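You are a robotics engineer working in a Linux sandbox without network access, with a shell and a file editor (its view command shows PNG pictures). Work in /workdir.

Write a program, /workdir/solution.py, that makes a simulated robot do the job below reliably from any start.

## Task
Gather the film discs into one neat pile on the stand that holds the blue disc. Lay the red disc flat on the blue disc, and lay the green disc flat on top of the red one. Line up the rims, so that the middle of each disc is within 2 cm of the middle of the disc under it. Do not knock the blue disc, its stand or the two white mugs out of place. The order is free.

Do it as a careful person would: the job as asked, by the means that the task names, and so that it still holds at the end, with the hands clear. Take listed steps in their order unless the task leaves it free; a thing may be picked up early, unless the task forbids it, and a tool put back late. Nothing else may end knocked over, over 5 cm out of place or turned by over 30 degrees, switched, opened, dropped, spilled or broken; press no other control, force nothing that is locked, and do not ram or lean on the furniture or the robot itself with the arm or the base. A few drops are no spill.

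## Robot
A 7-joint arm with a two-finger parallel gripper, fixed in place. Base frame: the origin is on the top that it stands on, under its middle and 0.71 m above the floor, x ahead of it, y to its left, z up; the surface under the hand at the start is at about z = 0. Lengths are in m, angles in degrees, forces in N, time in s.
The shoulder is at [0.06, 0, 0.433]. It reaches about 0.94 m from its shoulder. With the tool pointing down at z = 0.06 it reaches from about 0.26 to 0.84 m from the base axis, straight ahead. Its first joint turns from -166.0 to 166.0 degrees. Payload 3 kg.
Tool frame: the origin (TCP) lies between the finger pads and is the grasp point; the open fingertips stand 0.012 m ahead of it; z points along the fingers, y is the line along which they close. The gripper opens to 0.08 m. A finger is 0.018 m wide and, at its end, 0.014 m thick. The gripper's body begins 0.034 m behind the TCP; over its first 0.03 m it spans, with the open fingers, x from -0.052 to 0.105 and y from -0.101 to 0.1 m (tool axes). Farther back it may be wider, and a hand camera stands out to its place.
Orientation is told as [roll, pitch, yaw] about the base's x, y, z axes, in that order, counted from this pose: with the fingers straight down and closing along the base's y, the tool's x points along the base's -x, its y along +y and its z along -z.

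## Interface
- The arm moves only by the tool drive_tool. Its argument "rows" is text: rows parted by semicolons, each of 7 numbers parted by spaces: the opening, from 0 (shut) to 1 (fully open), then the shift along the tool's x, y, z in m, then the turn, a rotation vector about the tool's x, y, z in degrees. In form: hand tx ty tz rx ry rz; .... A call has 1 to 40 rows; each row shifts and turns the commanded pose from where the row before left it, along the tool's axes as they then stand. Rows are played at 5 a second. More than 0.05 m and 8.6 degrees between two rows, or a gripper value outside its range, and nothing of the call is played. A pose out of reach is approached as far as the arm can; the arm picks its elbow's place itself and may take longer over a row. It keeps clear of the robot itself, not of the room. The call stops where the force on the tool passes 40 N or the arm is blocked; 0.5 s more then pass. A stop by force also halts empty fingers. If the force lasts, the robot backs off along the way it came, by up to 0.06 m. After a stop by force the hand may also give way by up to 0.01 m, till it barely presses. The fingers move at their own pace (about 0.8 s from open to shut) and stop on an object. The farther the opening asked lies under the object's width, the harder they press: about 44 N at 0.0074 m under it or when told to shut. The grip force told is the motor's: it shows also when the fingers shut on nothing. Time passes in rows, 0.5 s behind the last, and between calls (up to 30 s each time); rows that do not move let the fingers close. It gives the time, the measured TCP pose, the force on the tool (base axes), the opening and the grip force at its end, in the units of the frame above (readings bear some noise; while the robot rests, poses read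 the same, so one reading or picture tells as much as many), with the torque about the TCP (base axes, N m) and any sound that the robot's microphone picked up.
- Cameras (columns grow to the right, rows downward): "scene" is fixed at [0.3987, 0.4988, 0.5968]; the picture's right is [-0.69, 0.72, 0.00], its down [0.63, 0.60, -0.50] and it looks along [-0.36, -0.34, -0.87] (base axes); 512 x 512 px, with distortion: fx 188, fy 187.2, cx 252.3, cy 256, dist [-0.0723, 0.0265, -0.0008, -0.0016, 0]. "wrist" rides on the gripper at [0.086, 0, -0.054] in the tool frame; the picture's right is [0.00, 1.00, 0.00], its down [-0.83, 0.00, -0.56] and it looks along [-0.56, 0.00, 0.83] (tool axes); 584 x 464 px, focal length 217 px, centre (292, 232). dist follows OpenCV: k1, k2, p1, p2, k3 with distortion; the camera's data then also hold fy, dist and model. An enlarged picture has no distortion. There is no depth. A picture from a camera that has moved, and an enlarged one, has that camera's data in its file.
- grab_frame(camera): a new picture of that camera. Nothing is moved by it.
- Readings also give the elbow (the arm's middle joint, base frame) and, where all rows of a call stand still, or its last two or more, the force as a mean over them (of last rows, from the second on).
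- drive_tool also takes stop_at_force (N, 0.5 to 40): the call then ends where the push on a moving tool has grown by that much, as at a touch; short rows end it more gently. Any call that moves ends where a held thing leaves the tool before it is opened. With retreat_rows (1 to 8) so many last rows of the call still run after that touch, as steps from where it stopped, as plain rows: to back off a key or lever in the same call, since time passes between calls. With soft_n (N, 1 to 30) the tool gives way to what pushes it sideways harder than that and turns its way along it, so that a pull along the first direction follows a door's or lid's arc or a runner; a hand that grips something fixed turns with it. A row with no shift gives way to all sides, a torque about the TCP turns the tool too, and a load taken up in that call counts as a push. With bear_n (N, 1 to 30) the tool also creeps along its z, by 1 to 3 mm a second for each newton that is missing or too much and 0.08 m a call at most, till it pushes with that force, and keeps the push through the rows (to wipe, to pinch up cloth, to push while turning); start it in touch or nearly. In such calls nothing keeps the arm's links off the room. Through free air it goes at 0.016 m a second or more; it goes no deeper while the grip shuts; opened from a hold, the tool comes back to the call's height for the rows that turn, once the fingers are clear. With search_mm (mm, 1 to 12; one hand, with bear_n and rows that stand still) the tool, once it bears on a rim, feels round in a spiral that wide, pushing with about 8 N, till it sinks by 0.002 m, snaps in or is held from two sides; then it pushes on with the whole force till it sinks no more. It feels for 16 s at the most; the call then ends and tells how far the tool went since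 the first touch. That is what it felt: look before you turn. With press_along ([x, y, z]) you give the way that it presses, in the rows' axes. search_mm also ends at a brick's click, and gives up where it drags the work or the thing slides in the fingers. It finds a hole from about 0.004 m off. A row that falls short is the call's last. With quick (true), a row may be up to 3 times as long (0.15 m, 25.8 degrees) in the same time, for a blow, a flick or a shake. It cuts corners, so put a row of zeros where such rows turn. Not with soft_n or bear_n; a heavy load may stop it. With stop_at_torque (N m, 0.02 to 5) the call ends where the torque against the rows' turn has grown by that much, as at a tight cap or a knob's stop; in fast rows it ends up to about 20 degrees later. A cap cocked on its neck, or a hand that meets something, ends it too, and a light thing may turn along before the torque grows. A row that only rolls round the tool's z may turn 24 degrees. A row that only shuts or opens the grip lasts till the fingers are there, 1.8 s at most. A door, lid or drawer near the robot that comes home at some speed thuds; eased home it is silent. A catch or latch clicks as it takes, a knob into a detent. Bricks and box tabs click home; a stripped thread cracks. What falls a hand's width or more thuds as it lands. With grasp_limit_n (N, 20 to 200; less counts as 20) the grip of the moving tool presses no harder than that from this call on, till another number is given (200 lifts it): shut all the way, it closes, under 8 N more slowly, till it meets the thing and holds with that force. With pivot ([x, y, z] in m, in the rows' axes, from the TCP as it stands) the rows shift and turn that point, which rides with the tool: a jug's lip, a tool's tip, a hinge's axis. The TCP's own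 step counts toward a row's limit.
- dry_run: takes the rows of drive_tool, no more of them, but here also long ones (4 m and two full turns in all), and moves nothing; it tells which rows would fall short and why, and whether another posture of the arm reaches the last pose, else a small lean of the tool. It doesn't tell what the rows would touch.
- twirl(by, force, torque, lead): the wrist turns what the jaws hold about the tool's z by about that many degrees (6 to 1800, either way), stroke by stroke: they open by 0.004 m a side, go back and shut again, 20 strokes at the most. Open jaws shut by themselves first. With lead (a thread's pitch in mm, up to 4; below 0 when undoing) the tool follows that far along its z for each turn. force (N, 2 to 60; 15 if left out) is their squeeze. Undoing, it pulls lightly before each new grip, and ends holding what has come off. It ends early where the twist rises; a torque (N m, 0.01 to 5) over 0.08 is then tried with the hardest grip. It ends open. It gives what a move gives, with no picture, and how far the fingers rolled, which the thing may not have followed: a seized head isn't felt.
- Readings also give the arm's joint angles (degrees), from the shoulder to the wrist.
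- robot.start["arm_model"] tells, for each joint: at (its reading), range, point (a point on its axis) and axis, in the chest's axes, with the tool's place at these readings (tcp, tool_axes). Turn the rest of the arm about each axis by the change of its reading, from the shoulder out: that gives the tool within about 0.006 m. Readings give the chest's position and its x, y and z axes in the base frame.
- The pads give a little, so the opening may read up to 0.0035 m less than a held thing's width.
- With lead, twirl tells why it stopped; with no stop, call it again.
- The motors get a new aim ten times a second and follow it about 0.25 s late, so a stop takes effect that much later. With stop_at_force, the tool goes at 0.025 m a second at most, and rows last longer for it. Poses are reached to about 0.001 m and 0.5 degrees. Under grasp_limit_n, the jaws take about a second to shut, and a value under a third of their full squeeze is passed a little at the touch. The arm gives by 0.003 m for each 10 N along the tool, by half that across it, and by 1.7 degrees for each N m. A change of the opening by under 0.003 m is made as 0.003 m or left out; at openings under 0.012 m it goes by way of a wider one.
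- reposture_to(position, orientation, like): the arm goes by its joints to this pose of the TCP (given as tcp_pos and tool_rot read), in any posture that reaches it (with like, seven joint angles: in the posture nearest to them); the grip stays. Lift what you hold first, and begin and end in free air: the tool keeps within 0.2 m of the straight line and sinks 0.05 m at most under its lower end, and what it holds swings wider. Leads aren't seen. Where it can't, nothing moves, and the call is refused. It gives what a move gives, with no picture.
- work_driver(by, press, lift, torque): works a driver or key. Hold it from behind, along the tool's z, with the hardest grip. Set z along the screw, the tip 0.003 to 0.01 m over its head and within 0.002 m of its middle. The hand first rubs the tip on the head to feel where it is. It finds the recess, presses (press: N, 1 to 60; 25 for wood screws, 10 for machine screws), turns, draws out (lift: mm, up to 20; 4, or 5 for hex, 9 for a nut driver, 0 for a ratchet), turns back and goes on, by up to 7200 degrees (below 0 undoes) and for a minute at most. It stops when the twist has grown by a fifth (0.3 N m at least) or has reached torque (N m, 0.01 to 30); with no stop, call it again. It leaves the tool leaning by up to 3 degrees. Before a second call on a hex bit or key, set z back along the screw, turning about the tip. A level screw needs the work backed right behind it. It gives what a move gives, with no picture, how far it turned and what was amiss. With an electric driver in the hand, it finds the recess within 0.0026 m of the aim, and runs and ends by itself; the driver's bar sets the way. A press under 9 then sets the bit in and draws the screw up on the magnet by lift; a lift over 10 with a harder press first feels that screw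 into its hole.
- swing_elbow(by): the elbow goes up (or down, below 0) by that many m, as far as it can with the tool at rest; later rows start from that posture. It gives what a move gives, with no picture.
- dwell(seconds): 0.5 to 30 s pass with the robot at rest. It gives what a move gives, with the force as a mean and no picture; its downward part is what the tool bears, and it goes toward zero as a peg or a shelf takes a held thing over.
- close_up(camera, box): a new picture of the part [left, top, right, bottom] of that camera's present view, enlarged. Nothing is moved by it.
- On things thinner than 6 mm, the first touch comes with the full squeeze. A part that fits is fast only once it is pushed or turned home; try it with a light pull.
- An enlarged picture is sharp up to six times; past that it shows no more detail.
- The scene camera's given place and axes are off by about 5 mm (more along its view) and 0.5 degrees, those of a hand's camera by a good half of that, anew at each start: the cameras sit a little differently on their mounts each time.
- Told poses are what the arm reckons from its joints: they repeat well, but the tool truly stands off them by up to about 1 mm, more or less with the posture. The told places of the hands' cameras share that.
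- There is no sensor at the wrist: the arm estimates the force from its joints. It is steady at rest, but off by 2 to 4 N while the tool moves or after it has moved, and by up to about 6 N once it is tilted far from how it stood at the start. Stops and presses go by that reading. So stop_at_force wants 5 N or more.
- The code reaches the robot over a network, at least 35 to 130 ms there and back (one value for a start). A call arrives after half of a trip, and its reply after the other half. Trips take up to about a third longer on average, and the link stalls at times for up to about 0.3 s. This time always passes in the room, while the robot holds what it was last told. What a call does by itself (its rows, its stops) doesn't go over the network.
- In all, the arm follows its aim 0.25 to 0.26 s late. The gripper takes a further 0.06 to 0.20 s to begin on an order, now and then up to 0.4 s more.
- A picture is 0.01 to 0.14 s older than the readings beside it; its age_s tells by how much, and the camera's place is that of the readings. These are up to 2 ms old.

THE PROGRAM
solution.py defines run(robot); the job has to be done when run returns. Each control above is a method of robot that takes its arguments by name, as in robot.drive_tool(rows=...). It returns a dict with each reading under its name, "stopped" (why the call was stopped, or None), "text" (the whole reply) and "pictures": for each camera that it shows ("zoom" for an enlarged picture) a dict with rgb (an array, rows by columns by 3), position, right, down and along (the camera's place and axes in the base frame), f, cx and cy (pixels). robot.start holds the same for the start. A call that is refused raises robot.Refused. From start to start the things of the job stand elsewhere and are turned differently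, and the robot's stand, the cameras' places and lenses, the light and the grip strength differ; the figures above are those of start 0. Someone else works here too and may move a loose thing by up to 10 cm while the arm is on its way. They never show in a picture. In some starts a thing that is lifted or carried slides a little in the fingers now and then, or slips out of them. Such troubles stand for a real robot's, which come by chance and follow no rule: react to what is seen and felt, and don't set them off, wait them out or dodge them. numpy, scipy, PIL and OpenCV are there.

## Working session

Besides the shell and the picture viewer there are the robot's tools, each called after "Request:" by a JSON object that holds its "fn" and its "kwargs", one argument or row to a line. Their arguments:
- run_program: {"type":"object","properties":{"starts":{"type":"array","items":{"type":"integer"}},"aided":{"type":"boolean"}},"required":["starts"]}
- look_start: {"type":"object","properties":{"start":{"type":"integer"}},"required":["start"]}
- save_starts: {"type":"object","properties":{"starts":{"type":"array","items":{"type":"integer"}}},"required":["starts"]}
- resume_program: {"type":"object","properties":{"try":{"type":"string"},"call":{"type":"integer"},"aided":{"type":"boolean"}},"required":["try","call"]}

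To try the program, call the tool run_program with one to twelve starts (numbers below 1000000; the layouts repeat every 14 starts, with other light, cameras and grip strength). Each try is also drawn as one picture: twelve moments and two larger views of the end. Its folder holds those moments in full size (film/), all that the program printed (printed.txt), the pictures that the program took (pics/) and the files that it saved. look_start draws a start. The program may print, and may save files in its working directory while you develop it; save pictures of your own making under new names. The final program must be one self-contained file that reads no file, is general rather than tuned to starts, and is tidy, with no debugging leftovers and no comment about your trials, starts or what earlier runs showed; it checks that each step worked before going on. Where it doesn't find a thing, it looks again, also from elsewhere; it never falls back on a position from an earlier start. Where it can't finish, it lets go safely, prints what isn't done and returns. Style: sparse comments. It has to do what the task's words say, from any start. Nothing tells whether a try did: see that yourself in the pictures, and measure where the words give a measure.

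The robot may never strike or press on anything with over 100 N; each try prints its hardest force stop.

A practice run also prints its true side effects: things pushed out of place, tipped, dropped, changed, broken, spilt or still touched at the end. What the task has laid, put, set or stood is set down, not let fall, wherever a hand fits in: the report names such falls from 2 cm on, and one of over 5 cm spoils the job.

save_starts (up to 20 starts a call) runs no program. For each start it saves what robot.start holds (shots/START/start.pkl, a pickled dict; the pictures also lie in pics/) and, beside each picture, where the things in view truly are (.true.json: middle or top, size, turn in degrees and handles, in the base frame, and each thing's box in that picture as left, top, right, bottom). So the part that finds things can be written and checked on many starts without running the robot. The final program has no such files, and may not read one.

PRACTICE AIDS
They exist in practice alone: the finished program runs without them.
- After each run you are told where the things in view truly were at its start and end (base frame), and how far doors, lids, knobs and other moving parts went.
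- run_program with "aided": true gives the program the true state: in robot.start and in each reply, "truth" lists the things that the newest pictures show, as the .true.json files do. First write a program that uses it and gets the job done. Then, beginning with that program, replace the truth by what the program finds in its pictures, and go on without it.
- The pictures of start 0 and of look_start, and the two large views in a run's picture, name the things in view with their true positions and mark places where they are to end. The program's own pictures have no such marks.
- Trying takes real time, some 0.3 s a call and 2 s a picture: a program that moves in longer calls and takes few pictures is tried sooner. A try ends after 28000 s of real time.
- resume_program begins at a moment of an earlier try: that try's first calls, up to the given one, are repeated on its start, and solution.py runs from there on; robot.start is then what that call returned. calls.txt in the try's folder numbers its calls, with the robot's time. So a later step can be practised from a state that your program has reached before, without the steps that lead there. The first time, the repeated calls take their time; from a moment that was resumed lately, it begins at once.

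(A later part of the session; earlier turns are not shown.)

```bash
cd /workdir && wc -l main.py && cat main.py
```

```text
773 main.py
"""Takes the red and then the green film disc off their mugs and piles them on the blue disc.

A disc is pinched by its overhanging rim. Its far edge is set on the pile, and the lower finger
then lets the near edge down, so that the hole passes over the stand's spindle. A disc that has
fallen is lifted by its hole and rim and set back on its mug.
"""
import cv2
import numpy as np
from scipy.ndimage import map_coordinates
from scipy.optimize import least_squares
from scipy.spatial.transform import Rotation
import pickle  # dbg
np.set_printoptions(precision=1, suppress=True, linewidth=200)  # dbg
LOG = open("log.txt", "w") if __name__ != "main" else None  # dbg
REC, FAULT = [], {}  # dbg
def log(*a): LOG and (LOG.write(" ".join(map(str, a)) + "\n"), LOG.flush())  # dbg

UP = np.array([0.0, 0.0, 1.0])
DISC_R, LABEL_R, HUB_R, HOLE_R, DISC_T = 0.06, 0.0585, 0.01875, 0.0075, 0.002
BARE = "bare"  # the face without a label
FULL_OPENING, PART_OPENING = 0.08, 0.06
PICK_DIP, LAY_DIP = 8, 29  # degrees by which the fingers point below the level
GRASP_R = 0.051  # TCP to the disc's middle; any deeper and the lower finger meets the mug
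FAR_EDGE = 0.057  # where the far edge is set down, from the pile's middle
PAD_CORNER = np.array([-0.009, 0.0, -0.005])
HAND_BALLS = np.array([(0, 0.065, -0.07, 0.042), (0, -0.065, -0.07, 0.042), (0, 0, -0.07, 0.052),
                       (0.08, 0, -0.07, 0.045), (0, 0, -0.15, 0.055), (0, 0, -0.25, 0.1)])  # x, y, z, radius


class Trouble(Exception):
    pass


def unit(v):
    return v / np.linalg.norm(v, axis=-1, keepdims=True)


def level(heading):
    return np.array([np.cos(np.radians(heading)), np.sin(np.radians(heading)), 0.0])


def heading_of(v):
    return np.degrees(np.arctan2(v[1], v[0]))


def bearing(point):
    return heading_of(point - [0.06, 0, 0])


def apart(a, b):
    return np.linalg.norm((a - b)[:2])


def tilt_of(normal):
    return np.degrees(np.arctan2(np.hypot(*normal[:2]), normal[2]))


# Pictures

class View:
    """A picture with its camera; mount is the camera's shift and turn in its own axes."""

    def __init__(self, picture, mount):
        self.rgb = np.asarray(picture["rgb"], np.float32)
        self.size = np.array(self.rgb.shape[1::-1])
        self.told_pos = np.array(picture["position"], float)
        self.told_axes = np.array([picture["right"], picture["down"], picture["along"]], float).T
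        self.f = picture["f"]
        self.K = np.array([[self.f, 0, picture["cx"] - 0.5],
                           [0, picture.get("fy", self.f), picture["cy"] - 0.5], [0, 0, 1]])
        self.dist = np.array(picture.get("dist", np.zeros(5)), float)
        self.correct(mount)

    def correct(self, mount):
        self.pos = self.told_pos + self.told_axes @ mount[:3]
        self.axes = self.told_axes @ Rotation.from_rotvec(mount[3:]).as_matrix()

    def local(self, points):
        return (points - self.pos) @ self.axes

    def project(self, points):
        q = self.local(points)
        flat = q[..., :2] / np.maximum(q[..., 2:], 1e-4)
        if self.dist.any():
            q = np.c_[np.clip(flat.reshape(-1, 2), -2, 2), np.ones(flat.size // 2)]
            return cv2.projectPoints(q, np.zeros(3), np.zeros(3), self.K, self.dist)[0].reshape(flat.shape)
        return flat * np.diag(self.K)[:2] + self.K[:2, 2]

    def rays(self, pixels):
        flat = cv2.undistortPoints(np.reshape(pixels, (-1, 1, 2)).astype(float), self.K, self.dist)[:, 0]
        return unit(np.c_[flat, np.ones(len(flat))] @ self.axes.T)

    def inside(self, pixels, margin=0):
        return ((pixels >= margin) & (pixels <= self.size - 1 - margin)).all(-1)


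def sample(image, pixels):
    return map_coordinates(image, [pixels[..., 1], pixels[..., 0]], order=1, mode="nearest")


def tint(rgb, colour):
    """How strongly each pixel has a face's colour, and the mask of those that clearly do."""
    rgb = cv2.GaussianBlur(rgb, (0, 0), 0.7)
    r, g, b = np.moveaxis(rgb, -1, 0)
    if colour == BARE:
        chroma = np.ptp(rgb, axis=-1)
        return 255 - chroma, (chroma < 6 + 0.15 * rgb.max(-1)).astype(np.float32)
    if colour == "red":
        strength, share = r - g - 2 * np.maximum(g - b, 0) - np.maximum(b - g, 0), 0.14
    elif colour == "green":
        strength, share = g - np.maximum(r, b), 0.06
    else:
        strength, share = b - np.maximum(r, g), 0.12
    return strength, (strength > 6 + share * rgb.max(-1)).astype(np.float32)


def ring(centre, normal, radius, angles):
    a = unit(np.cross([0.0, 1.0, 0.0], normal))
    b = np.cross(normal, a)
    return centre + np.reshape(radius, (-1, 1)) * (np.outer(np.cos(angles), a) + np.outer(np.sin(angles), b))


def rough_discs(view, colour):
    """Middles of the level discs that blobs of this colour could be, the likeliest first."""
    mask = cv2.morphologyEx(tint(view.rgb, colour)[1], cv2.MORPH_CLOSE, np.ones((3, 3)))
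    if colour == BARE:  # parts it from the stand's thin grey rim
        brush = cv2.getStructuringElement(cv2.MORPH_ELLIPSE, (int(0.03 * view.f) * 2 + 1,) * 2)
        mask = cv2.morphologyEx(mask.astype(np.uint8), cv2.MORPH_OPEN, brush).astype(np.float32)
    angles = np.linspace(0, 2 * np.pi, 36, endpoint=False)
    rng = np.random.default_rng(0)
    found = []
    for outline in cv2.findContours(mask.astype(np.uint8), cv2.RETR_EXTERNAL, cv2.CHAIN_APPROX_NONE)[0]:
        pixels = outline[view.inside(outline[:, 0], 1), 0]
        if len(pixels) < 20 or cv2.contourArea(outline) < 30:
            continue
        rays = view.rays(pixels[:: 1 + len(pixels) // 200])
        if rays[:, 2].max() > -0.05:
            continue
        flat = rays[:, :2] / -rays[:, 2:]
        slack = np.maximum(-1 / (view.f * rays[:, 2]), 0.012 * np.ptp(flat, axis=0).max())
        terms = np.c_[2 * flat, np.ones(len(flat))]
        best = np.zeros(len(flat), bool)
        for draw in range(62):
            chosen = rng.choice(len(flat), 3, replace=False) if draw < 60 else best
            x = np.linalg.lstsq(terms[chosen], (flat[chosen] ** 2).sum(1), rcond=None)[0]
            radius = np.sqrt(max(x[2] + x[:2] @ x[:2], 1e-9))
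            near = np.abs(np.linalg.norm(flat - x[:2], axis=1) - radius) < slack
            if near.sum() > best.sum():
                best = near
        centre = view.pos + np.r_[x[:2], -1.0] * LABEL_R / radius
        if -0.1 < centre[2] < 0.25 and 0.2 < np.hypot(*centre[:2]) < 1.15:
            within, beyond = (sample(mask, view.project(ring(centre, UP, k * LABEL_R, angles))).mean()
                              for k in (0.8, 1.3))
            found.append((best.mean() * within * (1 - beyond), centre))
    return [centre for score, centre in sorted(found, key=lambda item: -item[0]) if score > 0.2]


def twin(eye, centre, normal):
    """The other pose in which a disc shows the same outline."""
    inward = DISC_R * unit(np.cross(normal, np.cross(eye - centre, normal)))
    axis = unit(unit(centre + inward - eye) + unit(centre - inward - eye))
    flip = 2 * np.outer(axis, axis) - np.eye(3)
    return eye + flip @ (centre - eye), flip @ normal


def fit_disc(view, colour, centre, expected, reach):
    """Fits the outer and inner edge of the upper face. Gives its middle and normal, or None."""
    strength, mask = tint(view.rgb, colour)
    angles = np.r_[np.arange(120) / 120, np.arange(40) / 40] * 2 * np.pi
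    outer = np.arange(160) < 120
    radii = np.where(outer, DISC_R, HOLE_R) if colour == BARE else np.where(outer, LABEL_R, HUB_R)
    scale = view.f / np.linalg.norm(centre - view.pos)
    normal = expected

    def pose(x):
        return centre + x[:3], unit(normal + np.r_[x[3:], 0])

    def misses(x):
        return ((view.project(ring(*pose(x), radii[ok], angles[ok])) - edges[ok]) * across[ok]).sum(1)

    for share in (1, 1, 0.5, 0.25, 0):
        span = int(max(share * reach * scale, 4))
        points = view.project(ring(centre, normal, radii, angles))
        across = unit((view.project(ring(centre, normal, radii, angles + 0.01)) - points)[:, ::-1] * [1, -1])
        off_face = view.project(ring(centre, normal, radii + np.where(outer, 1e-3, -1e-3), angles)) - points
        across *= np.sign((across * off_face).sum(1))[:, None]
        steps = np.arange(-span - 3, span + 3.01, 0.5)
        grid = points[:, None] + steps[:, None] * across[:, None]
        profile, coloured = np.maximum(sample(strength, grid), 0), sample(mask, grid) > 0.5
        if colour == BARE:
            shades = np.array([sample(channel, grid[~outer]) for channel in np.moveaxis(view.rgb, -1, 0)])
            profile[~outer] = -np.abs(shades - shades[..., :3].mean(-1, keepdims=True)).max(0)
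            coloured[~outer] = profile[~outer] > 0.5 * profile[~outer].min(1, keepdims=True)
        drop = (profile[:, :-12] - profile[:, 12:]) * (coloured[:, :-12] & ~coloured[:, 12:])
        at = drop.argmax(1)
        window = np.take_along_axis(profile, at[:, None] + np.arange(13), 1)
        left = (window - window[:, -1:]) / np.maximum(window[:, :1] - window[:, -1:], 1e-3)
        edges = points + across * (steps[at] + 0.5 * np.clip(left, 0, 1).sum(1) - 0.25)[:, None]
        ok = (drop.max(1) > 6) & view.inside(edges, 4)
        if (ok & outer).sum() < 35:
            return None
        x = least_squares(lambda x: np.r_[misses(x), 10 * (pose(x)[1] - expected)], np.zeros(5), loss="cauchy",
                          f_scale=max(0.6, span / 8), x_scale=[1e-3] * 3 + [0.02] * 2).x
        close = np.abs(misses(x)) < max(1.0, 0.0004 * scale)
        centre, normal = max(pose(x), twin(view.pos, *pose(x)), key=lambda found: found[1] @ expected)
    on_outer, on_inner = (close & outer[ok]).sum(), (close & ~outer[ok]).sum()
    fit_disc.info = int(on_outer), int(on_inner)  # dbg
    return (centre, normal) if on_outer >= 60 and (on_inner >= 14 or colour != BARE) else None


def calibrate(sightings):
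    """The wrist camera's mount error that best explains level discs seen from several poses."""
    keys = sorted({sighting[0] for sighting in sightings})
    rows = [np.c_[np.diag([1 / 0.003] * 3 + [1 / 0.006] * 3), np.zeros((6, 3 * len(keys)))]]
    values = [np.zeros(6)]
    for key, position, axes, centre, normal in sightings:
        place = -np.kron([k == key for k in keys], np.eye(3))
        noise = 0.0025 * np.linalg.norm(centre)
        rows += [np.c_[axes, axes @ np.cross(centre, np.eye(3)), place] / noise,
                 np.c_[np.zeros((3, 3)), axes @ np.cross(normal, np.eye(3)), 0 * place][:2] / 0.006]
        values += [-(position + axes @ centre) / noise, -(axes @ normal)[:2] / 0.006]
    return np.linalg.lstsq(np.vstack(rows), np.concatenate(values), rcond=None)[0][:6]


def handle_headings(view, top):
    """The headings in which something pale, like the mug's handle, juts out under a disc."""
    rgb = cv2.GaussianBlur(view.rgb, (0, 0), 1.0) + 4
    pale = rgb.min(-1) / rgb.max(-1)
    headings = np.arange(0, 360, 3)
    points = np.array([ring(top - depth * UP, UP, 0.072, np.radians(headings)) for depth in (0.03, 0.04, 0.05)])
    crossing = points + (view.pos - points) * (top[2] - points[..., 2:]) / (view.pos[2] - points[..., 2:])
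    seen = (np.linalg.norm(crossing - top, axis=-1) > DISC_R + 0.002).all(0)
    paleness = sample(pale, view.project(points)).mean(0)
    peak = paleness - np.maximum(np.roll(paleness, 5), np.roll(paleness, -5))
    return headings[seen & (peak > 0.12)]


def bar_ends(view, upper, column, slack):
    """For each row, how much a dark upright bar seems to end there, and in which column."""
    image = np.log(cv2.GaussianBlur(view.rgb.mean(-1), (0, 0), 1.0) + 8)[:: 1 if upper else -1]
    half = int(round(DISC_T / 2 * view.f / 0.123))
    down = cv2.blur(np.roll(image, 3, 0) - np.roll(image, -3, 0), (2 * half - 5, 1))
    right = cv2.blur(np.roll(image, 3, 1) - np.roll(image, -3, 1), (1, half + 1))
    left_side, right_side = np.roll(right, half, 1), -np.roll(right, -half, 1)
    sides = np.roll(np.minimum(left_side, right_side), -half // 2 - 3, 0)
    goes_on = np.roll(np.maximum(left_side + right_side, 0), half // 2 + 4, 0)
    score = np.minimum(down, sides) + 0.3 * np.minimum(down, 2 * np.abs(sides)) - 0.25 * goes_on
    score[:12] = score[-12:] = 0
    first = int(column) - slack
    score = score[:: 1 if upper else -1, first:first + 2 * slack + 1]
    return score.max(1), first + score.argmax(1)


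class Eyes:
    def __init__(self, robot, start_pose):
        self.robot = robot
        self.mounts = {"wrist": np.zeros(6), "scene": np.zeros(6)}
        first = View(robot.start["pictures"]["wrist"], self.mounts["wrist"])
        self.tool_in_camera = first.local(start_pose[0]), first.axes.T @ start_pose[1]
        self.sightings = []
        self.tops = {}
        self.faces = {colour: colour for colour in ("red", "green", "blue")}
        self.moves = dict.fromkeys(self.faces, 0)
        self.last_view = None

    def frame(self, camera):
        return View(self.robot.grab_frame(camera=camera)["pictures"][camera], self.mounts[camera])

    def zoom(self, camera, frame, middle, half):
        half = np.minimum(half * frame.size / frame.size.min(), (frame.size - 1) / 2)
        middle = np.clip(middle, half, frame.size - 1 - half)
        box = [int(v) for v in np.r_[middle - half, middle + half]]
        reply = self.robot.close_up(camera=camera, box=box)
        REC.append(dict(pic=reply["pictures"]["zoom"], mount=self.mounts[camera], camera=camera, truth=reply.get("truth")))  # dbg
        self.truth = [(np.array(t["centre"]), t["tilt"]) for t in reply.get("truth") or [] if t["name"] == "film disc"]  # dbg
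        return View(reply["pictures"]["zoom"], self.mounts[camera])

    def sight(self, colour, guess=None, normal=UP, camera="wrist"):
        """Measures a disc from where the camera is. Gives (middle of its top, normal), or None."""
        frame, face = self.frame(camera), self.faces[colour]
        for seed in ([] if guess is None else [guess]) + rough_discs(frame, face)[:3]:
            if frame.local(seed)[2] < 0.03 or not frame.inside(frame.project(seed)):
                continue
            rim = frame.project(ring(seed, normal, DISC_R, np.arange(24) * np.pi / 12))
            half = max(0.7 * np.ptp(rim, axis=0).max(), 40)
            view = self.zoom(camera, frame, (rim.min(0) + rim.max(0)) / 2, half)
            fit = fit_disc(view, face, seed, normal, 0.008)
            for centre in [] if fit else rough_discs(view, face)[:2]:
                fit = fit or fit_disc(view, face, centre, UP, 0.012)
            REC[-1].update(colour=face, seed=seed, normal=normal, fit=fit)  # dbg
            if fit:
                return self.note(colour, camera, view, *fit)
        log("   not seen", face, camera)  # dbg
        return None

    def spot(self, colour, camera="wrist"):
        """Looks all over the picture for a disc; one that has been moved may lie either way up."""
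        for face in (colour, BARE) if self.moves[colour] else (colour,):
< truncated lines 301-504 >
...arm.move(above(np.r_[top[:2], max(top[2], 0.06)]), exact=False)
            fit = self.eyes.sight(colour, top)
            if fit and apart(fit[0], top) < 0.04:
                return fit
            top = fit[0] if fit else self.find(colour)
        raise Trouble(f"the {colour} disc could not be measured")

    def lay_path(self, heading, side):
        pose = lay_pose(self.pile, heading, side, np.array([0, 0, GRASP_R]), 0)
        back = moved(pose, -0.04 * level(heading) - 0.01 * UP)
        return [moved(pose, 0.13 * UP), pose, back, moved(back, 0.15 * UP)]

    def lay_options(self, side):
        """(cost, heading) of the ways to come at the pile, the best first."""
        headings = [(swing, bearing(self.pile) + side * swing) for swing in range(15, 76, 10)]
        return sorted((crowding(self.lay_path(heading, side)[2], self.mugs.values()) + 0.0003 * abs(swing - 44),
                       heading) for swing, heading in headings)

    def plan(self, colour, top):
        """(heading, side) for taking and for laying that keep clear and are in reach, and poses between."""
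        handles = handle_headings(self.eyes.last_view, top)
        others = [self.pile] + [place for name, place in self.mugs.items() if name != colour]
        turn = -1 if self.eyes.faces[colour] == BARE else 1
        options = []
        for side in (-1, 1):
            lays = self.lay_options(turn * side)[:3]
            for swing in range(35, 76, 10):
                heading = bearing(top) + side * swing
                cost = crowding(pick_poses(top, heading, side)[2], others) + 0.0003 * abs(swing - 49)
                cost += 0.02 * (turn * side > 0) + 0.015 * self.tried.count((colour, side, swing))
                cost += any(level(handle) @ level(heading) < -0.8 for handle in handles)
                options += [(cost + more, side, swing, lay) for more, lay in lays]
        between = [neutral(np.r_[(top + self.pile)[:2] / 2, 0.26])] if turn < 0 else []
        for cost, side, swing, lay in sorted(options):
            heading = bearing(top) + side * swing
            poses = pick_poses(top, heading, side)
            log("   option %.3f" % cost, side, "%.0f %.0f" % (heading - bearing(top), lay - bearing(self.pile)), handles)  # dbg
            if self.arm.reaches(poses + [moved(poses[-1], 0.11 * UP)] + between + self.lay_path(lay, turn * side)):
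                self.tried.append((colour, side, swing))
                return (heading, side), (lay, turn * side), between
        raise Trouble(f"the {colour} disc is out of reach")

    def confirm(self, colour, top, tolerance, normal=UP):
        fit = self.eyes.sight(colour, top, normal)
        if fit is None or np.linalg.norm(fit[0] - top) > tolerance:
            raise Trouble(f"the {colour} disc was no longer in its place")
        return fit[0]

    def take(self, colour, top, heading, side):
        """Pinches the disc and lifts it. Gives its middle in the tool frame."""
        arm = self.arm
        arm.opening = PART_OPENING / FULL_OPENING
        for stage, step, tolerance in ((0, 0.04, 0.02), (1, 0.04, 0.02), (2, 0.04, None), (3, 0.015, 0.005)):
            grasp = pick_poses(top, heading, side)[stage]
            arm.move(grasp, step=step)
            if tolerance and self.eyes.faces[colour] != BARE:  # the bare face is a mirror from the side
                top = self.confirm(colour, top, tolerance)
        self.mugs[colour], self.way_back = top, grasp
        arm.grip(0)
        self.eyes.moves[colour] += 1
        if not arm.holding:
            raise Trouble(f"the fingers missed the {colour} disc")
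        position, axes = arm.pose
        arm.shift(0.11 * UP, step=0.02)
        return np.array([(top - position) @ axes[:, 0], 0, GRASP_R + 0.002])

    def sight_pile(self, under):
        """Measures the pile with a disc in the hand, from elsewhere too if need be."""
        start = self.arm.pose
        for offset in ([0, 0, 0], [0, 0, 0.08], [-0.08, 0, 0.12], [0, -0.08, 0.12]):
            if any(offset):
                self.arm.move(moved(start, offset), exact=False)
            fit = self.eyes.sight(under, self.pile)
            if fit and tilt_of(fit[1]) < 3:
                self.pile = fit[0]
                return
        raise Trouble(f"the {under} disc was not found lying on the stand")

    def aim(self, under, heading, side, known):
        """Brings the disc's far edge down to just over the pile. Gives the heading and the disc's middle."""
        arm, held, stage = self.arm, known, 0
        for _ in range(12):
            gap, step = ((0.13, 0.04), (0.025, 0.02), (0.008, 0.005))[stage]
            pile, last = self.pile, held
            arm.move(lay_pose(self.spindle(), heading, side, held, gap), step=step)
            if not arm.holding:
                raise Trouble("the disc slipped out of the fingers")
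            if stage < 2:
                self.sight_pile(under)
            if apart(self.pile, pile) > 0.03:
                ways = (way for _, way in self.lay_options(side) if arm.reaches(self.lay_path(way, side)))
                heading, stage = next(ways, heading), 0
                continue
            if stage > 0:
                held, sure = self.eyes.held(known)
                known = held if sure else known
            if stage == 2 and np.linalg.norm(held - last) < 0.002:
                held = held + FAULT.get("held", 0)  # dbg
                arm.move(lay_pose(self.spindle(), heading, side, held, 0.003), step=step)
                return heading, held
            stage = min(stage + 1, 2)
        raise Trouble("the disc could not be lined up with the pile")

    def lower(self, colour, heading, held):
        """Lets the near edge down on the lower finger and draws the finger out. Gives the disc's offset."""
        arm, spindle, ahead, left = self.arm, self.spindle(), level(heading), level(heading + 90)
        arm.grip(0.016)
        arm.shift(-max(0.057 - held[2], 0) * arm.pose[1][:, 2])
        for width, tilt in ((0.06, np.radians(16)), (0.08, np.radians(11))):
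            arm.grip(width)
            guess = spindle + (FAR_EDGE - DISC_R * np.cos(tilt)) * ahead + (DISC_R * np.sin(tilt) + DISC_T) * UP
            fit = self.eyes.sight(colour, guess, np.sin(tilt) * ahead + np.cos(tilt) * UP)
            if fit and fit[1] @ ahead > 0.1:
                middle = fit[0] - DISC_T / 2 * fit[1] - spindle
                short, aside = FAR_EDGE - middle @ ahead - DISC_R * fit[1][2], middle @ left
                log("   short %.1f lateral %.1f tilt %.1f" % (short * 1000, aside * 1000, tilt_of(fit[1])))  # dbg
                push = ahead * min(short - 0.0005, 0.012) * (short > 0.002)
                push -= left * np.clip(aside, -0.005, 0.005) * (abs(aside) > 0.002)
                push *= FAULT.get("push", 1)  # dbg
                if push.any():
                    arm.shift(push)
        drop = arm.pose[0][2] - self.eyes.tops["blue"][2] - 0.0485  # any lower and the hand meets the table
        arm.shift(-0.003 * UP)
        arm.shift(-max(drop - 0.003, 0) * (UP + 0.5 * ahead))
        arm.shift(-0.02 * ahead)
        self.eyes.tops[colour] = spindle + DISC_T * UP
        fit = self.eyes.sight(colour, spindle + DISC_T * UP)
        threaded = fit and tilt_of(fit[1]) < 2 and apart(fit[0], spindle) < 0.004
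        return (fit[0] - spindle) * [1, 1, 0] if threaded else np.zeros(3)

    def nudge(self, top, normal):
        """Pushes a disc that rests on the spindle's tip by its low rim, so that it drops over the spindle."""
        arm, spindle = self.arm, self.spindle()
        outward = unit((top - spindle + 0.02 * normal) * [1, 1, 0])
        ahead, left = level(bearing(spindle)), level(bearing(spindle) + 90)
        corner = 0.0095 * np.clip(4 * outward @ ahead, -1, 1) * ahead + 0.013 * np.clip(4 * outward @ left, -1, 1) * left
        rim = np.r_[top[:2], spindle[2]] + DISC_R * outward + corner
        for lean in np.radians([0, 12, 24, 34]):
            z = np.sin(lean) * ahead - np.cos(lean) * UP
            touch = rim + z * ((0.007 - 0.009 * np.sin(lean)) / np.cos(lean) - 0.012), np.c_[np.cross(z, left), -left, z]
            start, end = moved(touch, 0.008 * outward), moved(touch, -max(apart(top, spindle), 0.005) * outward)
            way_in = [neutral(arm.pose[0]), moved(start, 0.12 * UP), moved(start, 0.04 * UP)]
            if arm.reaches([moved(pose, 0.015 * ahead) for pose in way_in + [start]]):
                break
        else:
            raise Trouble("the disc's low rim is out of reach")
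        log("   nudge lean %.0f" % np.degrees(lean), "outward %.0f" % (heading_of(outward) - bearing(spindle)))  # dbg
        arm.opening = 0
        arm.move(*way_in)
        try:
            arm.move(start, step=0.005, stop_at_force=10)
            arm.move(end, step=0.001, stop_at_force=10)
        finally:
            arm.move(start, moved(start, 0.14 * UP), exact=False)
            arm.grip(FULL_OPENING)

    def plan_hook(self, colour, top, normal):
        """The swing and side for hooking a disc that keep clear and are in reach."""
        things = [self.pile, *self.mugs.values()]
        options = []
        for side in (-1, 1):
            for swing in range(0, -301, -30):
                pose = hook_pose(top, normal, swing, side)
                room = min(apart(pose[0] + side * 0.04 * pose[1][:, 1], thing) for thing in things)
                cost = crowding(pose, things) + 0.3 * max(0.09 - room, 0) + 0.00005 * abs(swing + 25)
                options.append((cost + 0.004 * self.tried.count((colour, side, swing)), side, swing))
        for cost, side, swing in sorted(options):
            pose = hook_pose(top, normal, swing, side)
            log("   option %.3f hook" % cost, side, swing)  # dbg
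            if self.arm.reaches([neutral(self.arm.pose[0]), moved(pose, 0.14 * UP), pose]):
                self.tried.append((colour, side, swing))
                return swing, side
        raise Trouble(f"the {colour} disc has fallen out of reach")

    def fetch(self, colour, top, normal):
        """Lifts a fallen disc by its hole and rim and sets it back on its mug."""
        arm = self.arm
        swing, side = self.plan_hook(colour, top, normal)
        pose = hook_pose(top, normal, swing, side)
        arm.opening = PART_OPENING / FULL_OPENING
        arm.move(neutral(arm.pose[0]), moved(pose, 0.14 * UP), exact=False)
        arm.move(moved(pose, 0.04 * normal), step=0.02)
        pose = hook_pose(self.confirm(colour, top, 0.01, normal), normal, swing, side)
        self.eyes.moves[colour] += 1
        arm.move(moved(pose, 0.008 * normal), step=0.005, stop_at_force=10)
        arm.move(moved(pose, 0.006 * normal))
        log("   hover err", (arm.pose[0] - pose[0] - 0.006 * normal) @ pose[1] * 1000)  # dbg
        arm.move(moved(pose, -0.002 * normal), step=0.002, exact=False)
        log("   depth %.1f" % ((arm.pose[0] - pose[0]) @ normal * 1000), arm.reply["force"])  # dbg
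        self.way_back = hook_pose(self.mugs[colour], UP, -25, side)
        arm.grip(0.044, grasp_limit_n=20)
        log("   hooked", arm.reply["grip_width"], arm.reply["grasp_force"])  # dbg
        if not arm.holding:
            raise Trouble(f"the finger missed the hole of the {colour} disc")
        arm.shift(0.025 * unit((top - self.pile) * [1, 1, 0]) + 0.007 * UP, step=0.005)
        arm.move(moved(arm.pose, 0.14 * UP), hook_pose(top + 0.16 * UP, UP, (swing - 25) / 2, side), exact=False)
        self.let_go()
        self.eyes.tops[colour] = self.mugs[colour]

    def let_go(self):
        """Sets a disc that is held back on its mug, opens the hand and backs off."""
        arm = self.arm
        if arm.holding:
            arm.move((np.r_[arm.pose[0][:2], max(arm.pose[0][2], 0.2)], arm.pose[1]),
                     moved(self.way_back, 0.11 * UP), exact=False)
            arm.move(moved(self.way_back, 0.002 * UP), step=0.01, exact=False)
        if arm.opening * FULL_OPENING < PART_OPENING:
            arm.grip(PART_OPENING, grasp_limit_n=200)
        if arm.pose[0][2] < 0.16:
            arm.shift(-0.03 * arm.pose[1][:, 2], step=0.01, exact=False)

    def transfer(self, colour, under, top):
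        """Brings a disc from its mug to the pile, label up. Gives its offset from the spindle."""
        pick, (heading, side), between = self.plan(colour, top)
        held = self.take(colour, top, *pick)
        if between:
            self.arm.move(*between)
            self.eyes.faces[colour] = colour
            self.way_back = pick_poses(top, 2 * bearing(top) - pick[0], side)[-1]
        return self.lower(colour, *self.aim(under, heading, side, held))

    def pile_up(self, colour, under):
        """Looks where the disc is and does what that calls for, till it lies flat on the pile."""
        offset, why = np.zeros(3), "it does not lie flat on the pile"
        for steps_left in range(14, -1, -1):
            top, normal = self.inspect(colour)
            height = top[2] - self.pile[2] - DISC_T
            log("inspect", colour, "height %.1f tilt %.1f apart %.1f" % (height * 1000, tilt_of(normal), apart(top, self.pile) * 1000), self.eyes.faces[colour], self.arm.reply["clock"])  # dbg
            centred = apart(top, self.pile) < 0.016
            if centred and tilt_of(normal) < 2.5 and abs(height) < 0.004:
                self.pile, self.off_spindle = top, offset
                return
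            if not steps_left:
                break
            try:
                if tilt_of(normal) < 5 and height > 0.04:
                    offset = self.transfer(colour, under, top)
                elif centred:
                    self.nudge(top, normal)
                else:
                    self.fetch(colour, top, normal)
            except Trouble as trouble:
                why = trouble
                log("TROUBLE", why)  # dbg
                self.let_go()
            self.rise()
        raise Trouble(why)

    def survey(self):
        self.mugs = {colour: self.find(colour) for colour in ("red", "green")}
        self.find("blue")
        self.pile = self.inspect("blue")[0]


def run(robot):
    job = Job(robot)
    to_do = [("red", "blue"), ("green", "red")]
    try:
        job.survey()
        while to_do:
            job.pile_up(*to_do[0])
            to_do.pop(0)
        print("The red and the green disc lie flat on the blue one.")
    except (Trouble, robot.Refused) as trouble:
        print("Not done:", " and ".join(f"the {a} disc on the {b} one" for a, b in to_do), f"({trouble}).")
        for step in (job.let_go, job.rise):
            try:
                step()
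            except (Trouble, robot.Refused) as trouble:
                print(f"While letting go: {trouble}.")
    finally:  # dbg
        pickle.dump([dict(r, pic=dict(r["pic"], rgb=cv2.imencode(".jpg", r["pic"]["rgb"][..., ::-1], [1, 97, cv2.IMWRITE_JPEG_SAMPLING_FACTOR, cv2.IMWRITE_JPEG_SAMPLING_FACTOR_444])[1])) for r in REC], open("rec.pkl", "wb"))  # dbg
```

```bash
cd /workdir && sed -n 296,510p main.py
```

```text
    def spot(self, colour, camera="wrist"):
        """Looks all over the picture for a disc; one that has been moved may lie either way up."""
        for face in (colour, BARE) if self.moves[colour] else (colour,):
            self.faces[colour] = face
            fit = self.sight(colour, camera=camera)
            if fit:
                return fit
        self.faces[colour] = colour
        return None

    def note(self, colour, camera, view, top, normal):
        if camera == "wrist":
            if colour in self.tops and np.linalg.norm(top - self.tops[colour]) > 0.016:
                self.moves[colour] += 1
            if tilt_of(normal) < 2 and self.faces[colour] != BARE:
                own_top, own_normal = view.local(top), normal @ view.axes
                key = colour, self.moves[colour]
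                self.sightings.append((key, view.told_pos, view.told_axes, own_top, own_normal))
                self.mounts[camera] = calibrate(self.sightings)
                view.correct(self.mounts[camera])
                top, normal = view.pos + view.axes @ own_top, view.axes @ own_normal
        self.tops[colour] = top
        self.last_view = view
        log("   saw", self.faces[colour], camera, top * 1000, "tilt %.1f" % tilt_of(normal), fit_disc.info, "mount", self.mounts[camera][:3] * 1000, *[("err", (top - c - 0.001 * UP) * 1000, t) for c, t in sorted(self.truth, key=lambda t: np.linalg.norm(t[0] - top))[:1]])  # dbg
        return top, normal

    def tool_pose(self, view):
        return view.told_pos + view.told_axes @ self.tool_in_camera[0], view.told_axes @ self.tool_in_camera[1]

    def held(self, known):
        """The pinched disc's middle in the tool frame, from the two ends of its edge, and whether both showed."""
        frame = self.frame("wrist")
        position, axes = self.tool_pose(frame)
        spot = position + axes @ [0.058, 0, 0.065]
        view = self.zoom("wrist", frame, frame.project(spot), 48)
        scores, columns = bar_ends(view, True, view.project(spot)[0], 24)
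        row = scores.argmax()
        log("   far", columns[row], row, "%.2f" % scores[row])  # dbg
        REC[-1].update(kind="far", pose=(position, axes))  # dbg
        if scores[row] < 0.1:
            return known, False
        position, axes = self.tool_pose(view)
        eye, far = (view.pos - position) @ axes, view.rays([columns[row], row])[0] @ axes
        base = eye + DISC_R * unit(np.cross(far, [0, 1, 0]))

        spot = position + axes @ (PAD_CORNER + [0, eye[1] + 0.123 * far[1], 0])
        view = self.zoom("wrist", frame, frame.project(spot), 48)
        column, pad_row = view.project(spot).astype(int)
        scores, columns = bar_ends(view, False, column, 8)
        ends = pad_row + np.flatnonzero(scores[pad_row:pad_row + 130] > 0.25)
        row = ends[0] + scores[ends[0]:ends[0] + 8].argmax() if len(ends) else pad_row + 10
        log("   near", columns[row] - column, row - pad_row, "%.2f" % scores[row])  # dbg
        REC[-1].update(kind="near", pose=(position, axes))  # dbg
        near = view.rays([column, row])[0] @ self.tool_pose(view)[1]
        length = DISC_R / np.tan(np.arccos(near @ far) / 2)
        if not len(ends):
            # The near end is behind the pads, so the disc has slid straight out or swung sideways.
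            # Too long a guess sets it down short, which can be put right.
            slid, swung = (known - base)[::2] / far[::2]
            slid = min(slid, (0.0645 - base[2]) / far[2]) if slid < swung + 0.03 else swung
            length = max(length, slid, swung) + 0.0015
        centre = base + length * far
        log("   held", centre * 1000, "known %.1f" % (known[0] * 1000), *[("true", (c - position) @ axes * 1000) for c, t in self.truth if t > 20])  # dbg
        return (centre, len(ends) > 0) if 0.045 < centre[2] < 0.07 else (known, False)


# Poses

def hand_axes(heading, dip, side):
    """Fingers along the heading and dipped; side is 1 for the camera on their left, -1 on their right."""
    cos, sin = np.cos(np.radians(dip)), np.sin(np.radians(dip))
    z, y = cos * level(heading) - sin * UP, side * (sin * level(heading) + cos * UP)
    return np.array([np.cross(y, z), y, z]).T


def above(top):
    return top - 0.03 * level(bearing(top)) + 0.17 * UP, hand_axes(bearing(top) + 90, 90, 1)


def neutral(position):
    """Fingers down and the wrist in the middle of its range, from where it can turn to any heading."""
    return position, hand_axes(bearing(position) + 135, 90, 1)


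def moved(pose, offset):
    return pose[0] + offset, pose[1]


def pick_poses(top, heading, side):
    """Two poses to look from, the one before the rim, and the grasp."""
    ahead, axes = level(heading), hand_axes(heading, PICK_DIP, side)
    grasp = top + 0.057 * ahead - (0.057 + GRASP_R) * axes[:, 2], axes
    return [(top - 0.09 * ahead + 0.11 * UP, hand_axes(heading, 45, side)),
            (top - 0.10 * ahead + 0.07 * UP, axes), moved(grasp, -0.04 * ahead), grasp]


def lay_pose(pile, heading, side, held, gap):
    """Holds the disc's far edge that gap over the pile."""
    axes = hand_axes(heading, LAY_DIP, side)
    return pile + gap * UP + FAR_EDGE * level(heading) - axes @ (held + [0, 0, DISC_R]), axes


def hook_pose(top, normal, swing, side):
    """With the fingers part open, the corner of one is in the hole and the other is beside the rim."""
    ahead = unit(np.cross(level(bearing(top) + swing + 90), normal))
    x, z = unit(ahead + normal), unit(ahead - normal)
    axes = np.array([x, np.cross(z, x), z]).T
    return top - DISC_T * normal - axes @ [-0.009, -side * (PART_OPENING / 2 + 0.0065), 0.012], axes


def crowding(pose, tops):
    """By how much the hand lacks a good clearance from what stands at these discs' places."""
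    balls = pose[0] + HAND_BALLS[:, :3] @ pose[1].T
    gap = 0.015
    for top in tops:
        beside = np.maximum(np.linalg.norm((balls - top)[:, :2], axis=1) - 0.065, 0)
        over = np.maximum(balls[:, 2] - top[2] - 0.005, 0)
        gap = min(gap, (np.hypot(beside, over) - HAND_BALLS[:, 3]).min())
    return 0.015 - gap


class Arm:
    def __init__(self, robot):
        self.robot = robot
        self.opening = 1.0
        self.read(robot.start)

    def read(self, reply):
        turn = Rotation.from_euler("xyz", reply["tool_rot"], degrees=True).as_matrix()
        self.pose = np.array(reply["tcp_pos"], float), turn @ np.diag([-1.0, 1.0, -1.0])
        self.holding = reply["grasp_force"] > 8 and reply["grip_width"] > 0.0002

    def rows(self, poses, step, turn):
        rows = []
        position, axes = self.pose
        for goal, goal_axes in poses:
            spin = Rotation.from_matrix(axes.T @ goal_axes).as_rotvec()
            count = int(max(np.linalg.norm(goal - position) / step, np.degrees(np.linalg.norm(spin)) / turn)) + 1
            for _ in range(count):
                row = np.r_[self.opening, (goal - position) @ axes / count, np.degrees(spin) / count]
                rows.append(" ".join(f"{value:.5f}" for value in row))
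                axes = axes @ Rotation.from_rotvec(spin / count).as_matrix()
            position, axes = goal, goal_axes
        return rows

    def play(self, rows, **options):
        for first in range(0, len(rows), 40):
            reply = self.robot.drive_tool(rows="; ".join(rows[first:first + 40]), **options)
            self.read(reply)
            if reply["stopped"] or "reach" in reply["text"] or "sound" in reply["text"] or "heard" in reply["text"]: log("!!", reply["text"].replace("\n", " | "))  # dbg
            self.reply = reply  # dbg
            if reply["stopped"]:
                raise Trouble(f"the arm was stopped ({reply['stopped']})")

    def move(self, *poses, step=0.04, exact=True, **options):
        self.play(self.rows(poses, step, 7), **options)
        if exact and np.linalg.norm(self.pose[0] - poses[-1][0]) > 0.004:
            raise Trouble("a pose was out of reach")

    def shift(self, offset, step=0.002, **options):
        self.move(moved(self.pose, offset), step=step, **options)

    def grip(self, width, **options):
        self.opening = width / FULL_OPENING
        self.play([f"{self.opening:.4f} 0 0 0 0 0 0"] * (1 if width else 3), **options)

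    def reaches(self, poses):
        return "short" not in self.robot.dry_run(rows="; ".join(self.rows(poses, 0.3, 45)))["text"]


# The job

class Job:
    def __init__(self, robot):
        self.arm = Arm(robot)
        self.eyes = Eyes(robot, self.arm.pose)
        self.mugs = {}
        self.pile = None
        self.off_spindle = np.zeros(3)
        self.tried = []
        self.way_back = None

    def spindle(self):
        return self.pile - self.off_spindle

    def rise(self):
        """Goes up and points the fingers down."""
        position, axes = self.arm.pose
        back = (position - 0.02 * axes[:, 2])[:2]
        self.arm.move((np.r_[back, max(position[2], 0.24)], axes), neutral(np.r_[back, 0.27]), exact=False)

    def find(self, colour):
        """Looks for a disc from here, with the scene camera, and then from other places."""
        fit = self.eyes.spot(colour) or self.eyes.spot(colour, "scene")
        for heading, radius in ((50, 0.5), (85, 0.5), (85, 0.7), (50, 0.7), (15, 0.7), (15, 0.45), (-30, 0.5)):
            if fit is None:
                self.arm.move(above(radius * level(heading) + 0.18 * UP), exact=False)
                fit = self.eyes.spot(colour)
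        if fit is None:
            raise Trouble(f"the {colour} disc was not found")
        return fit[0]

    def inspect(self, colour):
        """Measures a disc from above."""
        top = self.eyes.tops[colour]
        for _ in range(4):
            self.arm.move(above(np.r_[top[:2], max(top[2], 0.06)]), exact=False)
            fit = self.eyes.sight(colour, top)
            if fit and apart(fit[0], top) < 0.04:
                return fit
            top = fit[0] if fit else self.find(colour)
        raise Trouble(f"the {colour} disc could not be measured")

    def lay_path(self, heading, side):
        pose = lay_pose(self.pile, heading, side, np.array([0, 0, GRASP_R]), 0)
```

```bash
cd /workdir && ls && cat fault.py && cat drop.py && cat sm.py && cat e_grip.py
```

```text
drop.py
e57.py
e_drop.py
e_grip.py
e_hook.py
exp.py
exp_aided.py
fault.py
kin.py
lib0.py
lib1.py
log.txt
m.png
m1.png
m_scene.png
m_wrist.png
main.py
main_v1.py
mk.sh
mont.py
mrec.py
pics
recl.py
runs
shots
show.py
sm.py
solution.py
start0
stop.py
summ.py
t0.png
t13.png
t2.py
t3.py
t4.png
t5.png
t6.png
t_bare.py
t_fit.py
t_rough.py
vis.py
vis2.py
z4.py

_pile_up = Job.pile_up
def pile_up(self, colour, under):
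    k = int(self.arm.robot.start["tcp_pos"][2] * 1e4) + (colour == "green") * 3
    FAULT.update(push=0, held=np.array([[0, 0, -9], [0, 0, 10], [8, 0, 0], [-8, 0, 0], [6, 0, -8], [0, 0, -14]][k % 6]) * 1e-3)
    log("FAULT", FAULT["held"] * 1000)
    _pile_up(self, colour, under)
Job.pile_up = pile_up

_play, _take = Arm.play, Job.take
DROP = {}
def take(self, colour, *a):
    held = _take(self, colour, *a)
    rng = np.random.default_rng(int(self.arm.robot.start["tcp_pos"][2] * 1e4) + int(self.arm.robot.start["pictures"]["wrist"]["rgb"].sum()))
    if not DROP and colour == ("red", "green")[rng.integers(2)]:
        DROP.update(at=rng.uniform(0.0, 1.0))
    return held
def play(self, rows, **options):
    if DROP.get("at") is not None:
        k = int(DROP["at"] * len(rows))
        DROP["at"] = None
        log("FAULT drop at row", k, "of", len(rows))
        rows = rows[:k] + ["0.16 " + r.split(" ", 1)[1] for r in rows[k:k + 3]]
        try:
            _play(self, rows, **options)
        except Trouble:
            pass
        self.grip(0)
        raise Trouble("dropped")
    _play(self, rows, **options)
Arm.play, Job.take = play, take
import sys,glob,re
for d in sorted(glob.glob('runs/%s_start*'%sys.argv[1]),key=lambda d:int(d.split('start')[1])):
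    L=open(d+'/log.txt').read().split('\n'); o=[]
    for i,l in enumerate(L):
        l=l.strip()
        if l.startswith('option') and not L[i+1].strip().startswith('option'): o.append('\n   opt '+' '.join(l.split()[1:]))
        elif l.startswith('held') and len(sys.argv)>2: o.append('h'+re.sub(r"\('true', array|[(),]| +(?= )",'',l[4:]))
        elif l.startswith(('hover','depth','hooked')): o.append(re.sub(' +',' ',l))
        elif l.startswith('saw bare'): o.append('B'+re.sub(' +',' ',l[l.index('tilt')+4:l.index('mount')]+(l[l.index('err')+11:] if 'err' in l else '')))
        elif l.startswith('near') and float(l.split()[-1])<0.5: o.append('NEAR'+l.split()[-1])
        elif l.startswith('far') and float(l.split()[-1])<0.17: o.append('FAR'+l.split()[-1])
        elif l.startswith('short'): o.append('s%s/%s/%s'%tuple(l.split()[1:6:2]))
        elif l.startswith('!!'): o.append('!!'+' | '.join(x for x in l.split(' | ') if re.match('!! clock|tcp_pos|heard|stopped|out of|force',x))[2:260])
        elif l.startswith(('TROUBLE','FAULT','nudge','TABLE')): o.append(l)
        elif l.startswith('not seen') and i>6: o.append('-'+l.split()[2][0]+l.split()[3][0])
        elif l.startswith('inspect') and float(l.split()[3])<60: o.append('=> '+' '.join(l.split()[3:8:2]))
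    print(d.split('/')[1],' '.join(o))

def run(robot):
    job = Job(robot)
    arm = job.arm
    out = []
    say = lambda tag: out.append("%s %.1f/%.1f" % (tag, arm.reply["grip_width"] * 1000, arm.reply["grasp_force"]))
    arm.grip(0); say("empty")
    arm.play(["0 0 0 0 0 0 0"] * 2); say("")
    arm.shift(0.01 * UP, step=0.01); say("")
    arm.grip(0.08)
    job.survey()
    top, normal = job.inspect("red")
    pick, lay, _ = job.plan("red", top)
    grip = arm.grip
    def g(w, **o):
        grip(w, **o); say("shut"); arm.holding = True
    arm.grip = g
    job.take("red", top, *pick); say("lift")
    arm.move(job.lay_path(*lay)[0]); say("carry")
    arm.play(["0 0 0 0 0 0 0"] * 2); say("")
    print(*out)
```

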